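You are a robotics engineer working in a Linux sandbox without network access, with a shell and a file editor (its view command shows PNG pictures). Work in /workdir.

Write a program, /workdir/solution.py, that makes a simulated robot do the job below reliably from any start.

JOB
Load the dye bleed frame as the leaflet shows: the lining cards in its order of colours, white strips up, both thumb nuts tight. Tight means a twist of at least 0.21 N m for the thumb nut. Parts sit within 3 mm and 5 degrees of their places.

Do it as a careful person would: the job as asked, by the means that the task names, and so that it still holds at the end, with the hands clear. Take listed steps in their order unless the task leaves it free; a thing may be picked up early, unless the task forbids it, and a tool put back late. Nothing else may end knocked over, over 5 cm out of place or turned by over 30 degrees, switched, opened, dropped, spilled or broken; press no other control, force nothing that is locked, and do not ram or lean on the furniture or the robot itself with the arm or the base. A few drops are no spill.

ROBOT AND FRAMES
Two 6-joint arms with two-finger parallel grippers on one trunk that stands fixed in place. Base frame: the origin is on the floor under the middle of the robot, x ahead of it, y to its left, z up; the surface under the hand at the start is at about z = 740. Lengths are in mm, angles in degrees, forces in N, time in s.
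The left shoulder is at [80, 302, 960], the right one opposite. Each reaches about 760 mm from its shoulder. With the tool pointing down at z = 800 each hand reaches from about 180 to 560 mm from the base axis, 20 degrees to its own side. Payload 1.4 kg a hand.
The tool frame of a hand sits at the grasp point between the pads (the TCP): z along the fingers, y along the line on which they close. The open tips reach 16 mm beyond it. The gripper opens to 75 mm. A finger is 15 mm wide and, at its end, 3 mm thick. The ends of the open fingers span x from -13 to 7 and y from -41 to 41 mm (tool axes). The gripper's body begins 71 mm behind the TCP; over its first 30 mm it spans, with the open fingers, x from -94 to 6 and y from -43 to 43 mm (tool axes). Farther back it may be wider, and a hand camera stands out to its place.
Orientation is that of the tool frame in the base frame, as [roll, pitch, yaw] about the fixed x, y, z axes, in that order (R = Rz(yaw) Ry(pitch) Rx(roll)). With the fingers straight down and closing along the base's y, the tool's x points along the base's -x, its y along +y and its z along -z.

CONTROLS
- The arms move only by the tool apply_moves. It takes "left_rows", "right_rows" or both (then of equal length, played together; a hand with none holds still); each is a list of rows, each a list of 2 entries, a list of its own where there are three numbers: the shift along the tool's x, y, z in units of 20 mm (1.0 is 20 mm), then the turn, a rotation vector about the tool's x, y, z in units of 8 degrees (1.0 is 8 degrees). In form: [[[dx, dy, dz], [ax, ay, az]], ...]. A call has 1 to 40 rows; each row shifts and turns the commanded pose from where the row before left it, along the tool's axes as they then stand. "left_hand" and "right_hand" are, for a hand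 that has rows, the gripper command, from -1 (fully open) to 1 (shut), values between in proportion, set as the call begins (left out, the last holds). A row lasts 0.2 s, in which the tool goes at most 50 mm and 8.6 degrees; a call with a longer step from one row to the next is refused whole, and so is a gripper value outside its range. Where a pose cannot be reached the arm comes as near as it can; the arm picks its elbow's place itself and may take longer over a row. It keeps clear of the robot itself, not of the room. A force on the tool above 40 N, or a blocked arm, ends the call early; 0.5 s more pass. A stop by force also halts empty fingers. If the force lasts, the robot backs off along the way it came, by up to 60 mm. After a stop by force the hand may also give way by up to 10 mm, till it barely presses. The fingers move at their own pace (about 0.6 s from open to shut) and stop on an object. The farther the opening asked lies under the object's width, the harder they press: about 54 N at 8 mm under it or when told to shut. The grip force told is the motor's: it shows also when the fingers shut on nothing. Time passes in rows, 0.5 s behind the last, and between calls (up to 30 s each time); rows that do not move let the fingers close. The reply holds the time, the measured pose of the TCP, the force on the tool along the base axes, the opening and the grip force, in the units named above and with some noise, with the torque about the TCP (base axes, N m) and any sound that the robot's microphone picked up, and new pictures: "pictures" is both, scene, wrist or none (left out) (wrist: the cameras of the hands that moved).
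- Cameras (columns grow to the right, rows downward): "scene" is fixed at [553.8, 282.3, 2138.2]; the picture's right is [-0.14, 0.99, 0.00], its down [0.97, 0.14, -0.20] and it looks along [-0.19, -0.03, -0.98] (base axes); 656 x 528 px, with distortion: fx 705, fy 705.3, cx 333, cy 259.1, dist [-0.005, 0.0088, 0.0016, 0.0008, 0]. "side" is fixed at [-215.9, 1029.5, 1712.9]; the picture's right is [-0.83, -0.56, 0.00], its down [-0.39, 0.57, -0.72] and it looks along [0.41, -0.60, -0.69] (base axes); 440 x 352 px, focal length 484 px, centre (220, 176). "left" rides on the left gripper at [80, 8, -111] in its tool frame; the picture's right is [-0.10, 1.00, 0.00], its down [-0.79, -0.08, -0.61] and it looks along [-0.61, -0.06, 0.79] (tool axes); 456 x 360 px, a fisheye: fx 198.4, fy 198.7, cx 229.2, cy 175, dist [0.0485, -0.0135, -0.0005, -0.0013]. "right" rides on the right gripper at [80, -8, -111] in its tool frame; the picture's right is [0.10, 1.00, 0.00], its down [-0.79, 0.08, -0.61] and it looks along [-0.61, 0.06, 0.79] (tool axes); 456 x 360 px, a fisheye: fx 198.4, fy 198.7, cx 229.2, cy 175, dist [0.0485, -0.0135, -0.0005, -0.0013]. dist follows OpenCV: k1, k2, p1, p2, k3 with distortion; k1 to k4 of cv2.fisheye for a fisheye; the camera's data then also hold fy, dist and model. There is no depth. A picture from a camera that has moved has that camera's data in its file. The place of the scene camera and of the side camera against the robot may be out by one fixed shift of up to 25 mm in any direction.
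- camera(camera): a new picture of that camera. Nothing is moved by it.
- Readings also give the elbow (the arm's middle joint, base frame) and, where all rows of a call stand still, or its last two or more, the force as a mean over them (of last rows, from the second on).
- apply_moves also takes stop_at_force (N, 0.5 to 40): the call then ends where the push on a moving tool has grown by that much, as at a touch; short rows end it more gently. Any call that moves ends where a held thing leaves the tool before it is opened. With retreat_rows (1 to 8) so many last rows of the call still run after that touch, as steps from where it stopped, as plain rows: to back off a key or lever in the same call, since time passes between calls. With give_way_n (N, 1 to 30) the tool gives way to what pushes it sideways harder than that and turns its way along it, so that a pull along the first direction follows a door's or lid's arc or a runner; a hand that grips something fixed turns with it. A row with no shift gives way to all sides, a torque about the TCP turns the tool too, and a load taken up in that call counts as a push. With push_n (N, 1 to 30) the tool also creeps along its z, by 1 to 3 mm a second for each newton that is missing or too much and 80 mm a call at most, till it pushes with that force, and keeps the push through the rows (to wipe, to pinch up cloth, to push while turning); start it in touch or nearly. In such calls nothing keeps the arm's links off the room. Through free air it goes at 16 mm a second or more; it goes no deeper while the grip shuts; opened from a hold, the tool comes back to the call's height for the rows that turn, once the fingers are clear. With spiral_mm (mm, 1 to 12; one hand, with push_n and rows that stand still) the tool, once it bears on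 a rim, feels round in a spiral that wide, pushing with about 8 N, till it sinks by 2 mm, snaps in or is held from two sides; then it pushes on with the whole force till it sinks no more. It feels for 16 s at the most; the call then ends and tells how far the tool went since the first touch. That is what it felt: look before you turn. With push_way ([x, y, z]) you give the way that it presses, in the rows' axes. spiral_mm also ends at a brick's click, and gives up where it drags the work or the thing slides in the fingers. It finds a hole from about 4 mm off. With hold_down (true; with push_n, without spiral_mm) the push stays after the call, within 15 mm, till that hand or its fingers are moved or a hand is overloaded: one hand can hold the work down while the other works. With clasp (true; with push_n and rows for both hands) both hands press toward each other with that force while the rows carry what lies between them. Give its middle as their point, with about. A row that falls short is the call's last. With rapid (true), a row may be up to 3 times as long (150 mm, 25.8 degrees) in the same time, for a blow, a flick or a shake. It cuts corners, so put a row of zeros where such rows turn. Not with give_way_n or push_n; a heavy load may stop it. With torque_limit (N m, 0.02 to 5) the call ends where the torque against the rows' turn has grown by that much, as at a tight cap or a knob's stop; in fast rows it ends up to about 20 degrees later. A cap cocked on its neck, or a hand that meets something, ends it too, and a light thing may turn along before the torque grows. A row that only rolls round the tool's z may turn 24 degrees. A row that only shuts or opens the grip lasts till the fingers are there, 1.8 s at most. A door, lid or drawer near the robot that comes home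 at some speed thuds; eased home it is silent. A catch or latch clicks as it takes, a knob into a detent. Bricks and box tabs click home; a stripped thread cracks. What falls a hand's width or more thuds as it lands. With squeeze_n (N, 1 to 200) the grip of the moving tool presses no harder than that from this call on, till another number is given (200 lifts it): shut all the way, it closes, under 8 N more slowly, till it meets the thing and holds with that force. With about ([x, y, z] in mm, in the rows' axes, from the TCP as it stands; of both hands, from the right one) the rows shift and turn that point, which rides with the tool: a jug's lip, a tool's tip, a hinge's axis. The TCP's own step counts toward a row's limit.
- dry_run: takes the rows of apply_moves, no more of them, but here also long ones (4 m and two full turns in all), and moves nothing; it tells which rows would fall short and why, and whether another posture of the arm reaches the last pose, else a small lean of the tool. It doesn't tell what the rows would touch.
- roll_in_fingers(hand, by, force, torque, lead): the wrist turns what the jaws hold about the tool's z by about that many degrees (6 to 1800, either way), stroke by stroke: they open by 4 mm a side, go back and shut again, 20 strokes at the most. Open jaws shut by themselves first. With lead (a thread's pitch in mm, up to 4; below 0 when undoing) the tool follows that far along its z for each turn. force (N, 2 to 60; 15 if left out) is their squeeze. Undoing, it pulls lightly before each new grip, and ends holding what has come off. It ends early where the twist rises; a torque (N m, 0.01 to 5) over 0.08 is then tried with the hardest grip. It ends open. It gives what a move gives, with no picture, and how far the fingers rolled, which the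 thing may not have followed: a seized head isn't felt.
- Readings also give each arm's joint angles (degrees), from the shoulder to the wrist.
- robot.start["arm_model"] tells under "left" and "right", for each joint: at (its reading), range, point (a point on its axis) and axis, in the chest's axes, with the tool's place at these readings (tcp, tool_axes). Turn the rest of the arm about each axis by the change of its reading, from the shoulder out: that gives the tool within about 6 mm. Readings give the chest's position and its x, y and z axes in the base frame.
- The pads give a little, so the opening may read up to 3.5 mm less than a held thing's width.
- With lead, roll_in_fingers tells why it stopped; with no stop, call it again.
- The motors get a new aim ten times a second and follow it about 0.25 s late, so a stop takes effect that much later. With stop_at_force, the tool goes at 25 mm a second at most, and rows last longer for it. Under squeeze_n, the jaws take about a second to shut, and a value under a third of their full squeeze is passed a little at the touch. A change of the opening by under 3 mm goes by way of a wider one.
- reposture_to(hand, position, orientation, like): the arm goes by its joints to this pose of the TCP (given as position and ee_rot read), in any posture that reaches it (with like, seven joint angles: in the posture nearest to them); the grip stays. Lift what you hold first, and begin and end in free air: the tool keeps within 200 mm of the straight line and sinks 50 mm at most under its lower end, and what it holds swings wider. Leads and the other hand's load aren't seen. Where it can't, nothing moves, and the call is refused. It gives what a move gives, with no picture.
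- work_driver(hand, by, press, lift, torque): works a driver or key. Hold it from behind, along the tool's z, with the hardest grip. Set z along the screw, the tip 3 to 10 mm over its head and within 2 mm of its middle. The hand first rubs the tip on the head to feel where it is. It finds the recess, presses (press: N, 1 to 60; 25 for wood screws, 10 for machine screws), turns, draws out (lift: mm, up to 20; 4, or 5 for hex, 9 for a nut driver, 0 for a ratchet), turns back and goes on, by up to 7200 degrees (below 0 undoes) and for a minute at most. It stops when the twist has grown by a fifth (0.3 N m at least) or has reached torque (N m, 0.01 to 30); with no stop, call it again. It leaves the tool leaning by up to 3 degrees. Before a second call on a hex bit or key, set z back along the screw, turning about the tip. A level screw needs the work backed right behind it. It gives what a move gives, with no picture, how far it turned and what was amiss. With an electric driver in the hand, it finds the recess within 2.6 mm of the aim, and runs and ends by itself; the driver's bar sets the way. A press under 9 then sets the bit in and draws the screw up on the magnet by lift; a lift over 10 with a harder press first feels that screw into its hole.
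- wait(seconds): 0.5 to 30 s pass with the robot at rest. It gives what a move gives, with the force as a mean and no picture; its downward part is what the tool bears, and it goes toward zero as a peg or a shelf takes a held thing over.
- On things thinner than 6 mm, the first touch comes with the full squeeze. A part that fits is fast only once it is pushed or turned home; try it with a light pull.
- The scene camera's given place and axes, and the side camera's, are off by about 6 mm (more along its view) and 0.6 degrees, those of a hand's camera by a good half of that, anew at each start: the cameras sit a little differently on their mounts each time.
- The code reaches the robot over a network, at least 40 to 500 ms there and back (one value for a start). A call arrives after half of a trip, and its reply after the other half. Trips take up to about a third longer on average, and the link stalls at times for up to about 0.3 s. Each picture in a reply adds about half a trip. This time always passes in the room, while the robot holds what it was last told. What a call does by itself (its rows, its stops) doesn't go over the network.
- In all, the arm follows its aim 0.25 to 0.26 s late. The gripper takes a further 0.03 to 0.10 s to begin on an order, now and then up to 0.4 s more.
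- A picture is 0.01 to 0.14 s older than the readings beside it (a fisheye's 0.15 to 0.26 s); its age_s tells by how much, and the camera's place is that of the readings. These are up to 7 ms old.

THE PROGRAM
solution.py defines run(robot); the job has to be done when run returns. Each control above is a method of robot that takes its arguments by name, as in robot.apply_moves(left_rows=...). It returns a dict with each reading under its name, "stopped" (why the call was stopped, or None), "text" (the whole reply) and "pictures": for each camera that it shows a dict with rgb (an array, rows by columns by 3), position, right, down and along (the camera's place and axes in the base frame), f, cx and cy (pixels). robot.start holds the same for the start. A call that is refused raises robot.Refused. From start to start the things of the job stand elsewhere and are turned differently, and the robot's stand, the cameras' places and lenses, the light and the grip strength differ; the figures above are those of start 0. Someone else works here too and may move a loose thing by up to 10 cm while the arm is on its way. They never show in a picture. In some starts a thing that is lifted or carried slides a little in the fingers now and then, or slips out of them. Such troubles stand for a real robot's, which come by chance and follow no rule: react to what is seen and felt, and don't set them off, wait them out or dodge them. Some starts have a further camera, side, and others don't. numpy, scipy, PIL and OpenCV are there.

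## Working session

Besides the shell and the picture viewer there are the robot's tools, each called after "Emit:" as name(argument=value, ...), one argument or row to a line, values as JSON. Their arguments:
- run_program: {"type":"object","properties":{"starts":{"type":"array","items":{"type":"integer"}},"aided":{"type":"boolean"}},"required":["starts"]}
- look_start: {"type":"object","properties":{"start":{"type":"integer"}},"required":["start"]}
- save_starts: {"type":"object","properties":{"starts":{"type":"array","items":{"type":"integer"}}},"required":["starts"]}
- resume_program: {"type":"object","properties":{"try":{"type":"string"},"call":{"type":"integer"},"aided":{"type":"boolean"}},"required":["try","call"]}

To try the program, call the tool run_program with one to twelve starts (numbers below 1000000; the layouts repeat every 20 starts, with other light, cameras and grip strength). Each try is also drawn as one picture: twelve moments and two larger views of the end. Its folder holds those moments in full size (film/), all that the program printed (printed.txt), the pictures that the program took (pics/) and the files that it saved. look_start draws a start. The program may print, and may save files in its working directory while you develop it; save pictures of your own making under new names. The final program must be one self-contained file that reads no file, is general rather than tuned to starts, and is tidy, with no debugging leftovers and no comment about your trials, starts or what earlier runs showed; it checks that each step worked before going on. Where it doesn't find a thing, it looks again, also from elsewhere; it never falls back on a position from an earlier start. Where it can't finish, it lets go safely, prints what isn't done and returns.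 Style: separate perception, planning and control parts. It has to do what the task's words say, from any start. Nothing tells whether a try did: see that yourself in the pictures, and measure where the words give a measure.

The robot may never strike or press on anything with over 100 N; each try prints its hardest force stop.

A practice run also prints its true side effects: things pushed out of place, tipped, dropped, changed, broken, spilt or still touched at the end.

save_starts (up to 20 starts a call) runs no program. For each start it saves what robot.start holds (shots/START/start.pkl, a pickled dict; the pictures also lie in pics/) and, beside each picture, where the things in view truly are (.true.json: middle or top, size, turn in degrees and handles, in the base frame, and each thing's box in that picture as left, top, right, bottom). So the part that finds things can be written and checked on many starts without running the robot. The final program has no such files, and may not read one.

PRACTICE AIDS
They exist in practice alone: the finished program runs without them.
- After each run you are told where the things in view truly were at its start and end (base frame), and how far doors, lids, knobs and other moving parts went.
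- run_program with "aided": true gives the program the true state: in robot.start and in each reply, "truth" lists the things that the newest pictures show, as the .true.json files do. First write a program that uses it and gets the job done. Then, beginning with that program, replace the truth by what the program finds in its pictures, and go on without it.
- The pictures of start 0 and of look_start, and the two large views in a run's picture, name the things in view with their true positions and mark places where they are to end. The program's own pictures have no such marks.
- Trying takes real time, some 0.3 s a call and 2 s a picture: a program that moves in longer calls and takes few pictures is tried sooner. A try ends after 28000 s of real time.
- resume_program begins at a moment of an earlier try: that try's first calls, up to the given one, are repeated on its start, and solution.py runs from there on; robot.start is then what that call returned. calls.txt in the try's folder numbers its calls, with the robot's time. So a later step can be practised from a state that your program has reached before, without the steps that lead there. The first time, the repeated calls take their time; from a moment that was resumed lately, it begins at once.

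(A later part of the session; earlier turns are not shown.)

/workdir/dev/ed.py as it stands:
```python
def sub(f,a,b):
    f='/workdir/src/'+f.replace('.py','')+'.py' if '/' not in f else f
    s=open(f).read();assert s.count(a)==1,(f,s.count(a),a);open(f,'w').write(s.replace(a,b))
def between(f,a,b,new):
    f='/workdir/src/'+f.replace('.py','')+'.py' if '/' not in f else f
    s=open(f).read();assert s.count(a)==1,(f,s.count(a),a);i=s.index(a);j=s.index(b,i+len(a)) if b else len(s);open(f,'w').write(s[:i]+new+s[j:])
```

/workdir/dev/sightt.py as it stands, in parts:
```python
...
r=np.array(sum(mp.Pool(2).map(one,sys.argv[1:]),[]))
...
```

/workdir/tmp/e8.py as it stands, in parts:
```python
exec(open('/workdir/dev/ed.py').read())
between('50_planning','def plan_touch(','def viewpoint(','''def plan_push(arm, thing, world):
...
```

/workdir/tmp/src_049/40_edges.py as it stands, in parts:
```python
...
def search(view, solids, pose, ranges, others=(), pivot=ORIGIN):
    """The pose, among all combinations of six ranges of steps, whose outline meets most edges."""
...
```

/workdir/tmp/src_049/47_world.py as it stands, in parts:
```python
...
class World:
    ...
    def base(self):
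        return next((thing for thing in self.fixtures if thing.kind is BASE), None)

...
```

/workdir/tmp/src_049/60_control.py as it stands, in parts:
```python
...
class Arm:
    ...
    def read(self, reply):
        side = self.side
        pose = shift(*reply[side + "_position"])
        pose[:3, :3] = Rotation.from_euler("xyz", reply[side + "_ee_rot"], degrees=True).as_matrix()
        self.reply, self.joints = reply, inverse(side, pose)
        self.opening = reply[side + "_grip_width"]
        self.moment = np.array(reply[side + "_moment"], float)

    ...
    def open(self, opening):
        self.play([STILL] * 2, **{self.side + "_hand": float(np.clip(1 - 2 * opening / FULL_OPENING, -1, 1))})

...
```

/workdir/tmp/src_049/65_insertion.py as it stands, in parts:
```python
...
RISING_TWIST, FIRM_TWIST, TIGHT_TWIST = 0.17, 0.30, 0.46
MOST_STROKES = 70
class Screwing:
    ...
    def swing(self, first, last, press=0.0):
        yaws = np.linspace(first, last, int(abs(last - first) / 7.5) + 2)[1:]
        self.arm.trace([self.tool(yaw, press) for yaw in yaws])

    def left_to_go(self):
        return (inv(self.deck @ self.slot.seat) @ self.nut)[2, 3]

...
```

```bash
cd /workdir; cat tmp/pl3.out | tail; for s in 9006 9010 9011 9014 9017 9005 9013 9000 9003 9004 9007 9016; do echo "== $s"; grep "CAUGHT\|NOT DOWN\|NOT FILLED\|TROUBLE\|FORCE\|TEXT\|PUT\|DRAW\|PUSH\|RETRIEVE\|LIFT\|END" runs/049_start$s/out.txt | cut -c1-130; grep "twist" runs/049_start$s/out.txt | grep -v "False" | cut -c1-120| tail -3; done
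```

```text
('4010', 'missed', array([431., 503.]))
('5017', 'ghost', array([348., 636.]), 0.043)
('6001', 'missed', array([397., 606.]))
('6013', 'ghost', array([ 554., -100.]), 0.074)
('6013', 'missed', array([448., 452.]))
('6013', 'missed', array([548., 458.]))
('6013', 'missed', array([441., 561.]))
('6019', 'ghost', array([416., 540.]), 0.234)
('7', 'ghost', array([444., 633.]), 0.187)
238 Counter({'ok': 1057, 'ghost': 15, 'missed': 9}) [0.1  0.16 0.21 0.28]
== 9006
 163.1 #77   CAUGHT 18.0 pin
 282.7 #162   CAUGHT 18.0 pin
 315.4 #190   NOT FILLED
 329.9 #197   NOT FILLED
 443.6 #259 PUT down right 25
 646.8 #385 PUT down left 25
 740.9 #444 PUT down right 25
 898.2 #543   TEXT stopped in row 13 (left hand): the held thing left the tool; the commanded pose is now the measured one
 898.2 #543 !!! TROUBLE the left arm was stopped: stopped in row 13 (left hand): the held thing left the tool; the commanded pose 
 918.4 #551   NOT FILLED
 922.5 #553   NOT FILLED
 928.7 #555   NOT FILLED
1049.4 #634 DRAW right
1104.9 #668 PUT down right 25
1252.7 #758 !!! TROUBLE the thumb nut is not where it was
2032.0 #1209 DRAW right
2067.8 #1224 END built 18 cpu 77
1996.0 #1185    twist left -0.5 turned 10 True 0.41 0.35 0.40 0.62
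2013.3 #1196    twist left 1.0 turned 20 True 0.75
2023.5 #1204    twist left 0.4 turned 5 True 0.23 0.57
== 9010
 246.8 #124   CAUGHT 18.0 pin
 266.2 #139   CAUGHT 18.0 pin
 487.7 #289   CAUGHT 64.0 plate
 909.1 #572   CAUGHT 86.0 top plate
1725.0 #1019 END built 18 cpu 59
1689.1 #995    twist left 1.2 turned 8 True 0.37 0.45 0.52
1705.1 #1006    twist left 0.4 turned 20 True 0.59
1716.5 #1015    twist left 1.2 turned 5 True 0.38 0.58
== 9011
 255.7 #130   CAUGHT 18.0 pin
 789.2 #453 PUT down right 25
 975.7 #567 !!! TROUBLE the washer is not where it was
1025.0 #595   NOT FILLED
1076.3 #622   CAUGHT 86.0 washer
1706.5 #908   TEXT stopped in row 14 (left hand): the held thing left the tool; the commanded pose is now the measured one
1706.5 #908 !!! TROUBLE the left arm was stopped: stopped in row 14 (left hand): the held thing left the tool; the commanded pose 
1807.3 #966 END built 18 cpu 70
1769.2 #941    twist left 1.2 turned 5 True 0.45 0.54
1787.9 #954    twist left -0.0 turned 20 True 0.71
1798.7 #962    twist left -0.7 turned 2 True 0.51
== 9014
 214.6 #111   CAUGHT 18.0 pin
 885.8 #546   CAUGHT 86.0 top plate
 921.6 #576   CAUGHT 86.0 top plate
 935.6 #587   CAUGHT 86.0 top plate
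1400.9 #845 !!! TROUBLE the thumb nut is not where it was
1775.2 #1041 END built 18 cpu 62
1741.4 #1019    twist left -0.4 turned 8 True 0.38 0.44 0.48
1757.2 #1030    twist left -0.6 turned 20 True 0.70
1766.7 #1037    twist left -0.4 turned 2 True 0.46
== 9017
 147.7 #76   CAUGHT 18.0 pin
1342.4 #835   CAUGHT 86.0 thumb nut
1725.4 #1061 END built 18 cpu 58
1688.0 #1036    twist left -0.1 turned 15 True 0.32 0.40 0.41 0.33 0.42 0.49
1704.5 #1047    twist left 0.4 turned 20 True 0.77
1716.8 #1057    twist left 0.4 turned 5 True 0.40 0.63
== 9005
 466.7 #277 PUT down left 25
 736.9 #472   NOT FILLED
 751.9 #479   NOT FILLED
 834.2 #532 PUT down right 25
1635.7 #1041 END built 18 cpu 67
1586.6 #997    twist left 2.1 turned 5 True 0.37 0.49
1618.0 #1030    twist left 0.2 turned 70 True 0.24 0.21 0.30 0.23 0.26 0.29 0.29 0.33 0.34 0.29 0.38 0.39 0.35 0.36 0.37
1627.4 #1037    twist left 0.6 turned 5 True 0.36 0.50
== 9013
1730.8 #957 END built 18 cpu 56
1693.6 #935    twist left 1.5 turned 8 True 0.35 0.44 0.47
1711.1 #946    twist left 0.1 turned 20 True 0.58
1721.5 #953    twist left 1.6 turned 2 True 0.53
== 9000
 151.7 #76   CAUGHT 18.0 pin
 339.2 #194   CAUGHT 18.0 pin
1762.0 #998 END built 18 cpu 57
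1725.4 #975    twist left 1.3 turned 8 True 0.40 0.41 0.46
1743.2 #987    twist left -0.4 turned 20 True 0.56
1753.1 #994    twist left 0.4 turned 2 True 0.49
== 9003
 109.5 #46   CAUGHT 18.0 pin
 395.0 #217 PUT down right 25
 940.3 #545 PUT down right 25
1156.0 #684   CAUGHT 86.0 thumb nut
1861.4 #1064 END built 18 cpu 62
1825.8 #1041    twist left -0.4 turned 5 True 0.34 0.46
1843.1 #1053    twist left -0.4 turned 20 True 0.51
1852.5 #1060    twist left 0.1 turned 5 True 0.42 0.55
== 9004
 175.3 #102   NOT FILLED
 414.3 #262 PUT down right 25
 833.6 #542 PUT down left 25
 909.4 #590 !!! TROUBLE the top plate is not where it was
 946.6 #608 PUT down right 11
1030.5 #670   CAUGHT 86.0 top plate
1552.7 #1017   CAUGHT 86.0 thumb nut
1569.0 #1032   CAUGHT 86.0 thumb nut
1583.3 #1045   CAUGHT 86.0 thumb nut
1597.9 #1058   CAUGHT 86.0 thumb nut
2070.6 #1381 END built 18 cpu 70
2037.7 #1358    twist left 0.0 turned 5 True 0.33 0.47
2053.4 #1370    twist left -1.3 turned 20 True 0.60
2061.8 #1377    twist left -1.0 turned 5 True 0.45 0.54
== 9007
 179.3 #104   CAUGHT 18.0 pin
 267.1 #177   NOT FILLED
 318.9 #210   CAUGHT 18.0 pin
 458.4 #294 PUT down left 25
 649.9 #424   TEXT stopped in row 8 (left hand): the held thing left the tool; the commanded pose is now the measured one
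 649.9 #424 !!! TROUBLE the left arm was stopped: stopped in row 8 (left hand): the held thing left the tool; the commanded pose i
 669.7 #432   NOT FILLED
 673.8 #434   NOT FILLED
 679.8 #436   NOT FILLED
1026.0 #688 PUT down right 8
1214.7 #820   CAUGHT 86.0 thumb nut
2051.8 #1384 END built 18 cpu 73
2017.8 #1360    twist left -2.2 turned 12 True 0.37 0.37 0.42 0.41 0.50
2034.3 #1373    twist left -0.4 turned 20 True 0.55
2043.2 #1380    twist left -1.6 turned 2 True 0.48
== 9016
 115.6 #55   NOT FILLED
 167.3 #88   NOT FILLED
 222.8 #126   NOT FILLED
 300.5 #174 PUT down left 25
 418.0 #239 PUT down right 15
 874.1 #559 PUT down left 25
 965.2 #616 PUT down right 10
1186.6 #772   CAUGHT 86.0 thumb nut
1907.5 #1232 END built 18 cpu 71
1872.7 #1207    twist left 0.2 turned 18 True 0.32 0.42 0.44 0.43 0.39 0.42 0.56
1889.2 #1220    twist left 0.4 turned 20 True 0.63
1898.5 #1228    twist left -0.7 turned 5 True 0.31 0.51
```

```bash
cd /workdir && ls runs/049_start9005 runs/049_start9005/film | grep -v "^v[0-9]" | head -60
```

```text
runs/049_start9005:
calls.txt
film
film.png
out.txt
pics
printed.txt
snap00.pkl
snap01.pkl
snap02.pkl
snap03.pkl
snap04.pkl
snap05.pkl
snap06.pkl
snap07.pkl
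snap08.pkl
snap09.pkl
snap10.pkl
snap11.pkl
snap12.pkl
snap13.pkl
snap14.pkl
snap15.pkl
snap16.pkl
snap17.pkl
solution.py
views.pkl

runs/049_start9005/film:
00_0s.png
01_53s.png
02_98s.png
03_169s.png
04_262s.png
05_361s.png
06_569s.png
07_741s.png
08_912s.png
09_1135s.png
10_1328s.png
11_1636s.png
```

View /workdir/runs/049_start9005/film.png

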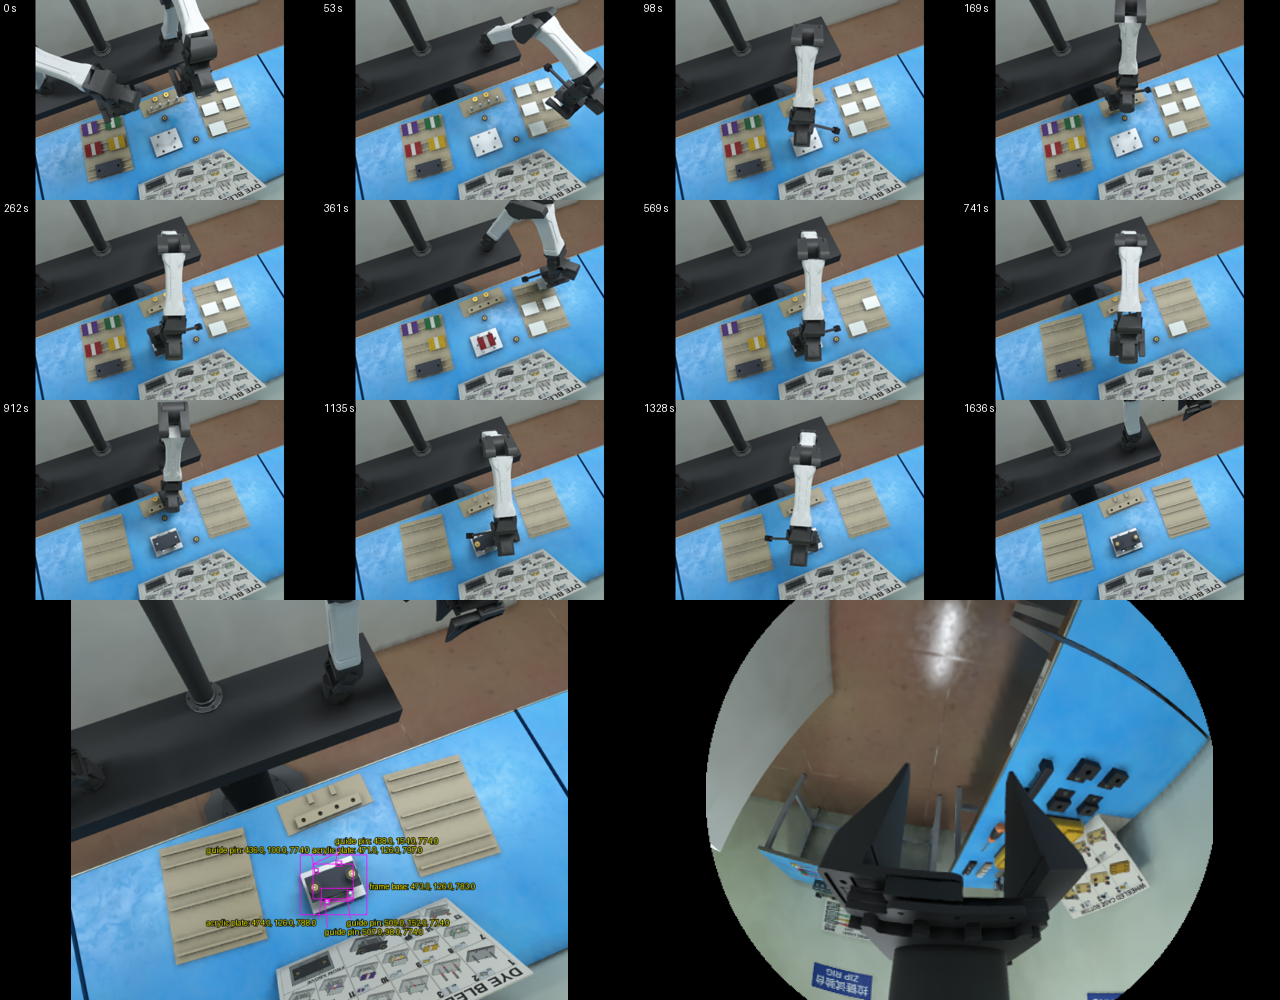

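```bash
cd /workdir && cat src/65_insertion.py; grep -n "twist\|TIGHTEN\|TROUBLE\|FILL" runs/049_start9011/out.txt | tail -50 | cut -c1-200
```

```text
# ======================================================================================
# Control: leading a held part down to its seat, under the eye of the hand's camera.
# ======================================================================================

FINE, LOOSE = np.array([0.55, 0.55, 2.0, 1.5, 1.5, 1.0]), np.array([1.0, 1.0, 1.5, 1.5, 1.5, 1.5])
HOVER = 3.0
JOGS = [(-4, 0), (4, 0), (-4, -3), (4, 3), (4, -3), (-4, 3), (0, -4), (0, 4)]


class Insertion:
    """`deck` is the base's pose as the hand last saw it; heights are those of the part's underside
    over the base's foot. `bias` shifts the aim along the direction that the camera judges worst."""

    def __init__(self, world, arm, slot, placement, bias):
        self.world, self.arm, self.slot, self.placement = world, arm, slot, placement
        self.deck, self.bias, self.planned_grip = world.base.pose, bias, arm.load.pose
        self.clear_height = slot.gates[0].height + 6

    def tool(self, height):
        part = self.deck @ shift(*self.slot.seat[:2, 3], height) @ self.placement.attitude @ shift(x=self.bias)
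        return part @ inv(self.arm.load.pose)

    def part(self):
        """The held part's pose on the base."""
        return inv(self.deck) @ self.arm.load_shape[1]

    def watch(self, doubt=5.0, clear=False):
        arm, view = self.arm, self.arm.look()
        if not arm.holds(self.slot.kind):
            raise Trouble(f"the {self.slot.kind.name} has left the fingers")
        self.deck = self.world.locate_base(view, doubt, [arm.load_shape])
        if self.slot.kind is not PIN:
            arm.watch_load(view, self.world.posts(self.deck), clear)
        elif clear:
            arm.watch_load(view.against([(MOUTHS, self.deck)]), self.world.posts(self.deck), clear)

    def has_swung(self):
        return norm(as_step(inv(self.planned_grip) @ self.arm.load.pose)[3:]) > 9

    def lead_down(self):
        """Takes the part as far down as the fingers go; tells whether it got there."""
        return all(self.enter(gate) for gate in self.slot.gates) and (self.slot.kind is NUT or self.lower())

    def align(self, height):
        """Holds the part just over a height, so that a dip of the shoulder brings it there."""
        arm, failures = self.arm, 0
        arm.glide(self.tool(height + HOVER + 0.5), 5)
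        for _ in range(5):
            self.watch()
            goal, point = self.tool(height), arm.load.pose[:3, 3]
            if failures > 1 or self.has_swung() or within(arm.aiming_miss(goal, point, HOVER)[0] / (1.4 * FINE)):
                break
            failures += not arm.settle(goal, point, FINE, HOVER)

    def enter(self, gate):
        arm = self.arm
        slack = gate.across * np.sin(np.radians(tilt_of(self.placement.attitude)))
        self.align(gate.height + slack)
        if self.has_swung():
            return False
        arm.dip(arm.load.pose[:3, 3], height_of(self.deck) + gate.height + slack - 3.5)
        arm.glide(self.tool(gate.height - slack - 7), 1.5, in_touch=True)
        self.watch()
        excess = self.excess(gate)
        if self.slot.kind is PIN and excess > -2:
            arm.load.pose = arm.load.pose @ shift(z=-excess)
        at_release = self.slot.seat[2, 3] + self.placement.drop + slack - gate.height
        return excess < max(-2.0, at_release + 1.5) and not self.has_swung()

    def excess(self, gate):
        """How far the highest of the corners that must pass is still above the gate."""
        return apply(self.part(), gate.corners)[:, 2].max() - gate.height

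    def lower(self):
        arm, slot = self.arm, self.slot
        height = slot.seat[2, 3] + (-1.0 if slot.kind is PIN else self.placement.drop)
        arm.glide(self.tool(height), 3, in_touch=True)
        for press in (0, 3):
            if self.part()[2, 3] > height + 3:
                arm.dip(arm.load.pose[:3, 3], height_of(self.deck) + height - press)
        if slot.kind is TOP_PLATE:
            self.jog(height)
        self.watch()
        leeway = {PIN: 9, TOP_PLATE: 14, WASHER: 10}.get(slot.kind, 5)
        return self.part()[2, 3] < height + leeway and not self.has_swung()

    def jog(self, height):
        """Sways a part that has stalled on the studs to and fro, pressing lightly, till it sinks."""
        middle = last = self.tool(height)
        for x, y in JOGS + [(0, 0)]:
            has_sunk = self.part()[2, 3] < max(height + 2.5, self.slot.seat[2, 3] + 7)
            goal = middle if has_sunk else self.deck @ shift(x, y) @ inv(self.deck) @ middle
            if goal is not last:
                self.arm.trace(straight(last, goal, 0.8))
            last = goal

    def withdraw(self):
        self.arm.rise(max(5.0, self.clear_height + 8 - self.part()[2, 3]), 4)

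    def release(self):
        clear = self.tool(self.clear_height)
        self.arm.let_go()
        self.arm.glide(clear, 6, in_touch=True)


# ======================================================================================
# Control: screwing a thumb nut down, with a look and a new grip before each stroke.
# ======================================================================================

RISING_TWIST, FIRM_TWIST, TIGHT_TWIST = 0.17, 0.30, 0.46
MOST_STROKES = 70


class Screwing:
    """`nut` is the nut's pose as the hand last saw it; a stroke turns it from `first` to `last`."""

    def __init__(self, world, arm, slot):
        self.world, self.arm, self.slot = world, arm, slot
        self.deck = world.base.pose
        self.nut = self.deck @ slot.seat @ shift(z=5)
        cost, (self.grip, self.first, self.last) = plan_stroke(arm, self.nut, world)
        if cost == np.inf:
            raise Trouble("the thumb nut cannot be turned where it is")

    def tool(self, yaw, press=0.0):
        return self.nut @ shift(z=-press) @ turn(z=yaw) @ self.grip

    def swing(self, first, last, press=0.0):
        yaws = np.linspace(first, last, int(abs(last - first) / 7.5) + 2)[1:]
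        self.arm.trace([self.tool(yaw, press) for yaw in yaws])

    def left_to_go(self):
        return (inv(self.deck @ self.slot.seat) @ self.nut)[2, 3]

    def watch(self, view, expected):
        found = fit_seated(view, NUT, expected, [(SHANKS, self.deck)])
        if found.support > 0.3:
            self.nut = shift(*(found.pose - self.deck)[:3, 3]) @ self.deck

    def descend(self):
        """Brings the open fingers from above the nut to its sides."""
        view = self.arm.look()
        self.deck = self.world.locate_base(view, 120)
        self.nut = self.deck @ self.slot.seat @ shift(z=5)
        self.watch(view, self.deck @ self.slot.seat)
        self.arm.glide(self.tool(self.first, -18), 6)
        self.arm.glide(self.tool(self.first), 5, in_touch=True)

    def take_hold(self):
        self.watch(self.arm.look(), self.nut @ shift(z=-2))
        self.arm.settle(self.tool(self.first), inv(self.grip)[:3, 3], LOOSE, tries=4)
        self.arm.shut(HANDLING[NUT].squeeze)
        if not self.arm.holds(NUT):
            raise Trouble("the fingers missed the thumb nut")

    def stroke(self, twist):
        """Turns the nut clockwise, the more slowly the more it resists, and lets go.
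        Gives the turn at the end, and whether the nut was firm there."""
        yaw, firm_for = self.first, 0.0
        while yaw > self.last and twist < TIGHT_TWIST and firm_for < 40:
            step = min(yaw - self.last, 2.5 if twist >= RISING_TWIST else 20.0 if self.left_to_go() < 4 else 100.0)
            self.swing(yaw, yaw - step, 2.0)
            yaw, twist = yaw - step, self.arm.moment[2]
            firm_for = (firm_for + min(step, 2.5)) * (twist >= FIRM_TWIST)
        eased = yaw + 2 * (twist > RISING_TWIST)
        self.swing(eased, eased)
        self.arm.open(opening_for(NUT))
        return yaw, twist >= TIGHT_TWIST or firm_for >= 40

    def tighten(self):
        """Goes on until the nut is firm in two strokes running."""
        was_firm = False
        for _ in range(MOST_STROKES):
            self.take_hold()
            yaw, is_firm = self.stroke(RISING_TWIST * was_firm)
            if was_firm and is_firm:
                self.arm.rise(25)
                if self.left_to_go() > 6:
                    raise Trouble("the thumb nut jams above its seat")
                return
            was_firm = is_firm
            self.swing(yaw, self.first)
        raise Trouble("the thumb nut does not get tight")


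200: 354.1 #198 === FILL 5 red card
246: 412.8 #235 === FILL 6 plate
292: 488.7 #280 === FILL 7 green card
334: 549.1 #318 === FILL 8 plate
384: 613.5 #358 === FILL 9 yellow card
426: 665.2 #391 === FILL 10 plate
468: 718.3 #423 === FILL 11 purple card
534: 860.5 #496 === FILL 12 plate
576: 919.7 #533 === FILL 13 top plate
605: 968.9 #564 === FILL 14 washer
609: 975.7 #567 !!! TROUBLE the washer is not where it was
611: 983.4 #571 === FILL 14 washer
638:1025.0 #595   NOT FILLED
645:1041.9 #602 === FILL 15 washer
692:1098.4 #639 === FILL 16 thumb nut
718:1140.8 #662 TIGHTEN
725:1165.0 #674    twist left 8.6 turned 200 False 0.09 0.07
729:1187.1 #683    twist left 9.2 turned 200 False 0.05 0.06
733:1206.6 #690    twist left 8.8 turned 200 False 0.06 0.05
737:1228.0 #698    twist left 7.6 turned 200 False 0.04 0.03
741:1247.6 #705    twist left 6.9 turned 200 False 0.07 0.03
745:1268.2 #713    twist left 6.2 turned 200 False 0.08 0.02
749:1289.2 #721    twist left 5.4 turned 200 False 0.09 0.03
753:1309.8 #729    twist left 4.7 turned 200 False 0.06 0.04
757:1330.5 #737    twist left 4.5 turned 200 False 0.09 0.07
761:1351.1 #745    twist left 4.3 turned 200 False 0.04 0.07
765:1377.0 #760    twist left 3.4 turned 200 False 0.07 0.07 0.05 0.03 0.08 0.07 0.02 0.05 0.11 0.08
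769:1401.2 #775    twist left 3.1 turned 110 True 0.17 0.09 0.29 0.03 0.17 0.16 0.39 0.16 0.58
773:1413.4 #782    twist left 2.6 turned 5 True 0.35 0.65
774:1414.9 #783 === FILL 17 thumb nut
804:1456.9 #809 TIGHTEN
811:1480.0 #820    twist left 8.5 turned 200 False 0.07 0.03
815:1499.4 #827    twist left 8.7 turned 200 False 0.07 0.09
819:1520.0 #835    twist left 7.4 turned 200 False 0.06 0.05
823:1543.1 #845    twist left 6.5 turned 200 False 0.06 0.06
827:1565.2 #854    twist left 5.2 turned 200 False 0.04 0.07
831:1585.8 #862    twist left 6.5 turned 200 False 0.08 0.04
835:1607.3 #870    twist left 6.3 turned 200 False 0.02 0.04
839:1626.9 #877    twist left 5.2 turned 200 False 0.07 0.03
843:1647.5 #885    twist left 4.9 turned 200 False 0.02 0.05
847:1669.6 #894    twist left 5.6 turned 200 False 0.05 0.04
851:1689.0 #901    twist left 4.9 turned 200 False 0.10 0.28
856:1706.5 #908 !!! TROUBLE the left arm was stopped: stopped in row 14 (left hand): the held thing left the tool; the commanded pose is now the measured one
858:1715.1 #913 === FILL 17 thumb nut
865:1734.5 #920 TIGHTEN
872:1759.3 #934    twist left 0.4 turned 20 True 1.09
876:1769.2 #941    twist left 1.2 turned 5 True 0.45 0.54
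877:1770.7 #942 TIGHTEN
884:1787.9 #954    twist left -0.0 turned 20 True 0.71
888:1798.7 #962    twist left -0.7 turned 2 True 0.51
```

```bash
cd /workdir && python3 - <<'EOF'
import glob,re
res=[]
for f in sorted(glob.glob('runs/0[34][0-9]_start*/out.txt')):
    tot=None
    for l in open(f):
        if 'TIGHTEN' in l: tot=0;mx=0;first=None
        m=re.search(r'twist left (\S+) turned (\S+) (True|False) (.*)',l)
        if m and tot is not None:
            tot+=float(m[2]);tw=[float(x) for x in m[4].split()];mx=max([mx]+tw)
            if m[3]=='True':
                if tot>600: res.append((tot,mx,float(m[1]),len(tw),f[5:18]))
                tot=None
res.sort()
print(len(res));print([int(r[0]) for r in res]);print(sorted([(r[1],r[2],r[3],r[4]) for r in res])[-12:])
EOF
```

```text
80
[2218, 2218, 2220, 2220, 2222, 2222, 2225, 2225, 2225, 2225, 2225, 2225, 2225, 2225, 2225, 2228, 2228, 2228, 2228, 2228, 2230, 2230, 2230, 2230, 2230, 2230, 2230, 2230, 2232, 2232, 2232, 2232, 2232, 2232, 2235, 2235, 2235, 2235, 2235, 2238, 2238, 2238, 2238, 2238, 2238, 2238, 2238, 2238, 2240, 2240, 2240, 2240, 2240, 2240, 2240, 2242, 2242, 2242, 2242, 2242, 2242, 2245, 2245, 2255, 2255, 2258, 2260, 2260, 2260, 2262, 2265, 2265, 2268, 2288, 2310, 2320, 2332, 2335, 2335, 2355]
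[(0.51, 1.0, 24, '030_start5019'), (0.51, 1.1, 19, '049_start9016'), (0.51, 1.7, 5, '032_start6001'), (0.51, 2.2, 6, '032_start6017'), (0.51, 2.8, 8, '032_start6018'), (0.51, 2.9, 8, '032_start6000'), (0.52, 0.2, 15, '049_start9006'), (0.52, 1.4, 19, '048_start8019'), (0.54, 2.1, 9, '048_start8001'), (0.57, -0.7, 11, '038_start7007'), (0.58, 3.1, 9, '049_start9011'), (0.59, 2.6, 20, '038_start7018')]
```

```bash
cd /workdir && python3 - <<'EOF'
exec(open('dev/ed.py').read())
sub('65_insertion','''MOST_STROKES = 70
''','''FREE_TURNING, MOST_STROKES = 1900.0, 70
''')
sub('65_insertion','''        self.deck = world.base.pose
        self.nut = self.deck''','''        self.deck, self.turned = world.base.pose, 0.0
        self.nut = self.deck''')
sub('65_insertion','''            step = min(yaw - self.last, 2.5 if twist >= RISING_TWIST else 20.0 if self.left_to_go() < 4 else 100.0)
            self.swing(yaw, yaw - step, 2.0)
            yaw, twist = yaw - step, self.arm.moment[2]
''','''            is_near = self.left_to_go() < 4 or self.turned > FREE_TURNING
            step = min(yaw - self.last, 2.5 if twist >= RISING_TWIST else 20.0 if is_near else 100.0)
            self.swing(yaw, yaw - step, 2.0)
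            yaw, twist, self.turned = yaw - step, self.arm.moment[2], self.turned + step
''')
EOF
python3 dev/lint.py; cat src/60_control.py; head -20 tmp/pl3.out
```

```text
undefined set()
unused set()
unknown attrs set()
unread attrs set()
long [] lines 2649
# ======================================================================================
# Control: one arm, moved in true bench coordinates in spite of its joints' friction.
# ======================================================================================

ROW_SHIFT, ROW_TURN, MOST_ROWS = 20.0, 8.0, 40
STILL = [[0.0, 0.0, 0.0], [0.0, 0.0, 0.0]]
JOINT_SCATTER = np.array([0.07, 0.17, 0.22, 0.17, 0.12, 0.10])
JOINT_SETS = [np.array(moving) for moving in itertools.product([False, True], repeat=6) if any(moving)]


class Arm:
    """Keeps track of the commanded pose and learns how far each joint trails its command.
    `load` is the part in the fingers, with its pose in the tool frame."""

    def __init__(self, robot, side):
        self.robot, self.side, self.shoulder = robot, side, mirrored(side, shift(*SHOULDER))[:3, 3]
        self.calibration = Calibration(side)
        self.lead_up = np.array([0.21, 0.66, 0.40, 0.22, 0.24, 0.25])
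        self.lead_down = np.array([-0.21, -0.90, -0.58, -0.36, -0.24, -0.25])
        self.read(robot.start)
        self.aim, self.aim_known = forward(side, self.joints), True
        self.load = None

    def read(self, reply):
        side = self.side
        pose = shift(*reply[side + "_position"])
        pose[:3, :3] = Rotation.from_euler("xyz", reply[side + "_ee_rot"], degrees=True).as_matrix()
        self.reply, self.joints = reply, inverse(side, pose)
        self.opening = reply[side + "_grip_width"]
        self.moment = np.array(reply[side + "_moment"], float)

    @property
    def pose(self):
        return self.calibration.tool(self.joints)

    @property
    def load_shape(self):
        return self.load.kind.solids, self.pose @ self.load.pose

    def shapes(self):
        """Rough boxes around the arm and its hand."""
        joints = [self.shoulder, self.reply[self.side + "_elbow"], apply(self.pose, WRIST_IN_TOOL - WRIST_LINK * UP)]
        link = [Block(90, 90, -45, 45)]
        return ([(link, shift(*point)) for ends in zip(joints, joints[1:]) for point in np.linspace(*ends, 5)]
                + [([Block(140, 90, -265, -140, x=-60), Block(215, 115, -140, 15)], self.pose)])

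    def spheres(self):
        hand = hand_spheres(3 * round(self.opening / 3))
        return np.vstack([hand, moved_spheres(self.load.pose, part_spheres(self.load.kind))]) if self.load else hand

    def is_parked(self):
        return np.abs(self.joints - PARKED).max() < 5

    def holds(self, kind):
        return -4 < self.opening - kind.width < 0.8

    def look(self):
        self.play([STILL], pictures="wrist")
        picture, mount = self.reply["pictures"][self.side], self.calibration.mount
        return View(picture, self.pose @ mount, hand_mask(picture, mount, self.opening))

    def watch_load(self, view, hidden_by=(), clear=False):
        """Checks how the load sits in the fingers. Only a `clear` view may refine what is known."""
        if not self.holds(self.load.kind):
            raise Trouble(f"the {self.load.kind.name} has left the fingers")
        steady, slid = fit_held(view, self.load.kind, self.load_shape[1], hidden_by)
        if slid or (clear and steady.support > LEAST_SUPPORT):
            self.load.pose = inv(self.pose) @ (slid or steady).pose

    def rows_to(self, joints):
        """Rows that take the commanded pose to these joint angles, rounded as the robot rounds."""
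        goal, rows = forward(self.side, joints.clip(JOINT_LOW + 0.3, JOINT_HIGH - 0.3)), []
        step = as_step(inv(self.aim) @ goal)
        for left in range(int(max(norm(step[:3]) / 48, norm(step[3:]) / 8.3)) + 1, 0, -1):
            step = as_step(inv(self.aim) @ goal) / left
            step = np.r_[step[:3].round(1), step[3:].round(2)]
            self.aim = self.aim @ motion(step)
            rows.append([(step[:3] / ROW_SHIFT).tolist(), (step[3:] / ROW_TURN).tolist()])
        return rows

    def play(self, rows, **options):
        for first in range(0, len(rows), MOST_ROWS):
            self.read(self.robot.apply_moves(**{self.side + "_rows": rows[first:first + MOST_ROWS]}, **options))
            if self.reply["stopped"]:
                self.aim, self.aim_known = forward(self.side, self.joints), False
                raise Trouble(f"the {self.side} arm was stopped: {self.reply['stopped']}")

    def take_aim(self):
        """After a stop, makes the commanded pose known again. The hand must be in free air."""
        self.aim, self.aim_known = forward(self.side, self.joints + self.lead(0)), True
        self.read(self.robot.reposture_to(
            hand=self.side, position=self.aim[:3, 3].tolist(),
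            orientation=Rotation.from_matrix(self.aim[:3, :3]).as_euler("xyz", degrees=True).tolist()))

    def lead(self, way):
        """By how much the command must lead joints that move up (1), down (-1) or stay (0)."""
        return (self.lead_up + self.lead_down) / 2 + way * (self.lead_up - self.lead_down) / 2

    def learn_lead(self, way):
        surprise = (inverse(self.side, self.aim) - self.joints - self.lead(way)).clip(-0.4, 0.4)
        surprise *= 0.12 * np.abs(way)
        self.lead_up += surprise * np.where(way > 0, 1.0, 0.4)
        self.lead_down += surprise * np.where(way < 0, 1.0, 0.4)

    def follow(self, path, in_touch=False):
        """Moves through joint angles, one row each."""
        rows, trailing, start = [], self.joints, self.joints
        for joints in path:
            trailing = trailing.clip(joints - 0.12, joints + 0.12)
            way = (joints - trailing) / 0.12
            rows += self.rows_to(joints + self.lead(way))
        self.play(rows)
        if self.aim_known and not in_touch:
            self.learn_lead(np.sign(way) * (way * (joints - start) > 1.5))

    def trace(self, poses, in_touch=True):
        """Moves the tool through poses, one row each."""
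        self.follow([self.calibration.joints(pose) for pose in poses], in_touch)

    def glide(self, goal, stride=8.0, in_touch=False):
        """Moves the tool straight to a pose, by `stride` mm a row."""
        self.trace(straight(self.pose, goal, stride), in_touch)

    def rise(self, height, stride=8.0):
        self.follow(np.linspace(self.joints, raised(self, self.joints, height), int(height / stride) + 2)[1:], True)

    def miss(self, goal, point):
        """What is left of the way to a pose: the shift of a point of the tool, and the turn."""
        return np.r_[apply(goal, point) - apply(self.pose, point), as_step(goal @ inv(self.pose))[3:]]

    def effects(self, point):
        return self.calibration.effects(self.joints, apply(self.pose, point))

    def aiming_miss(self, goal, point, hover):
        """The miss that would be left if the shoulder alone lowered the point to the pose, and
        the joints' effects on it. Its third entry is the miss of the height of hovering."""
        effects, along_dip = self.effects(point), np.eye(6)
        along_dip[:2, 2] = -effects[:2, 1] / effects[2, 1]
        return along_dip @ self.miss(goal, point) + [0, 0, hover, 0, 0, 0], along_dip @ effects

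    def settle(self, goal, point, tolerance, hover=0.0, tries=10):
        """Brings a point of the tool to where the pose has it, moving as few joints as will do."""
        for attempt in range(tries + 1):
            miss, effects = self.aiming_miss(goal, point, hover)
            if within(miss / tolerance / (1 + 0.05 * attempt)):
                return True
            if attempt < tries:
                step = steadiest_step(effects / np.reshape(tolerance, (6, 1)), miss / tolerance)
                self.nudge(step)
        return False

    def nudge(self, step):
        goal = self.joints + step + self.lead(np.sign(step))
        self.play(self.rows_to((inverse(self.side, self.aim) + goal) / 2) + self.rows_to(goal))

    def dip(self, point, height):
        """Lowers a point of the tool to a height by the shoulder alone, which strays least."""
        step = np.zeros(6)
        step[1] = (BENCH + height - apply(self.pose, point)[2]) / self.effects(point)[2, 1]
        self.follow([self.joints + share * step for share in (0.25, 0.5, 0.75, 1.0)], in_touch=True)

    def open(self, opening):
        self.play([STILL] * 2, **{self.side + "_hand": float(np.clip(1 - 2 * opening / FULL_OPENING, -1, 1))})

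    def let_go(self):
        kind, self.load = self.load.kind, None
        self.open(kind.width + 10)

    def shut(self, squeeze):
        self.play([STILL] * 9, squeeze_n=squeeze, **{self.side + "_hand": 1.0})


def straight(start, goal, stride):
    shifted, turned = goal[:3, 3] - start[:3, 3], as_step(goal @ inv(start))[3:]
    count = int(max(norm(shifted) / stride, norm(turned) / min(7.0, stride / 2))) + 1
    return [shift(*(start[:3, 3] + share * shifted)) @ turn(*(share * turned)) @ shift(*-start[:3, 3]) @ start
            for share in np.arange(1, count + 1) / count]


def within(miss):
    """Whether a miss, in units of its tolerances, is small enough."""
    return max(norm(miss[:2]), abs(miss[2]), norm(miss[3:5]), abs(miss[5])) < 1


def steadiest_step(effects, miss):
    """The joint step that leaves the least miss, counting the scatter of every joint it moves."""
    scatter = np.square(effects * JOINT_SCATTER).sum(axis=0)
    best_cost, best = np.inf, None
    for moving in JOINT_SETS:
        step = np.zeros(6)
        used = effects[:, moving]
        step[moving] = np.linalg.solve(used.T @ used + 0.02 * np.eye(moving.sum()), used.T @ miss)
        cost = np.square(miss - effects @ step).sum() + scatter[moving].sum()
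        if cost < best_cost:
            best_cost, best = cost, step
    return best


('runs/032_start6013', 'ghost', array([329., 572.]), 0.237)
('runs/032_start6013', 'ghost', array([375., -27.]), 0.13)
('runs/032_start6013', 'ghost', array([ 544., -101.]), 0.067)
('runs/032_start6013', 'missed', array([343., 555.]))
('runs/032_start6013', 'missed', array([449., 452.]))
('runs/032_start6013', 'missed', array([549., 458.]))
('runs/032_start6013', 'missed', array([442., 561.]))
('1033', 'ghost', array([344., 393.]), 0.293)
('12', 'ghost', array([336., 500.]), 0.007)
('22', 'ghost', array([317., 542.]), 0.319)
('24', 'ghost', array([394., 394.]), 0.208)
('37', 'ghost', array([354., 615.]), 0.105)
('38', 'ghost', array([265., -36.]), 0.441)
('4', 'ghost', array([559., 347.]), 0.105)
('4010', 'ghost', array([419., 498.]), 0.18)
('4010', 'missed', array([431., 503.]))
('5017', 'ghost', array([348., 636.]), 0.043)
('6001', 'missed', array([397., 606.]))
('6013', 'ghost', array([ 554., -100.]), 0.074)
('6013', 'missed', array([448., 452.]))
```

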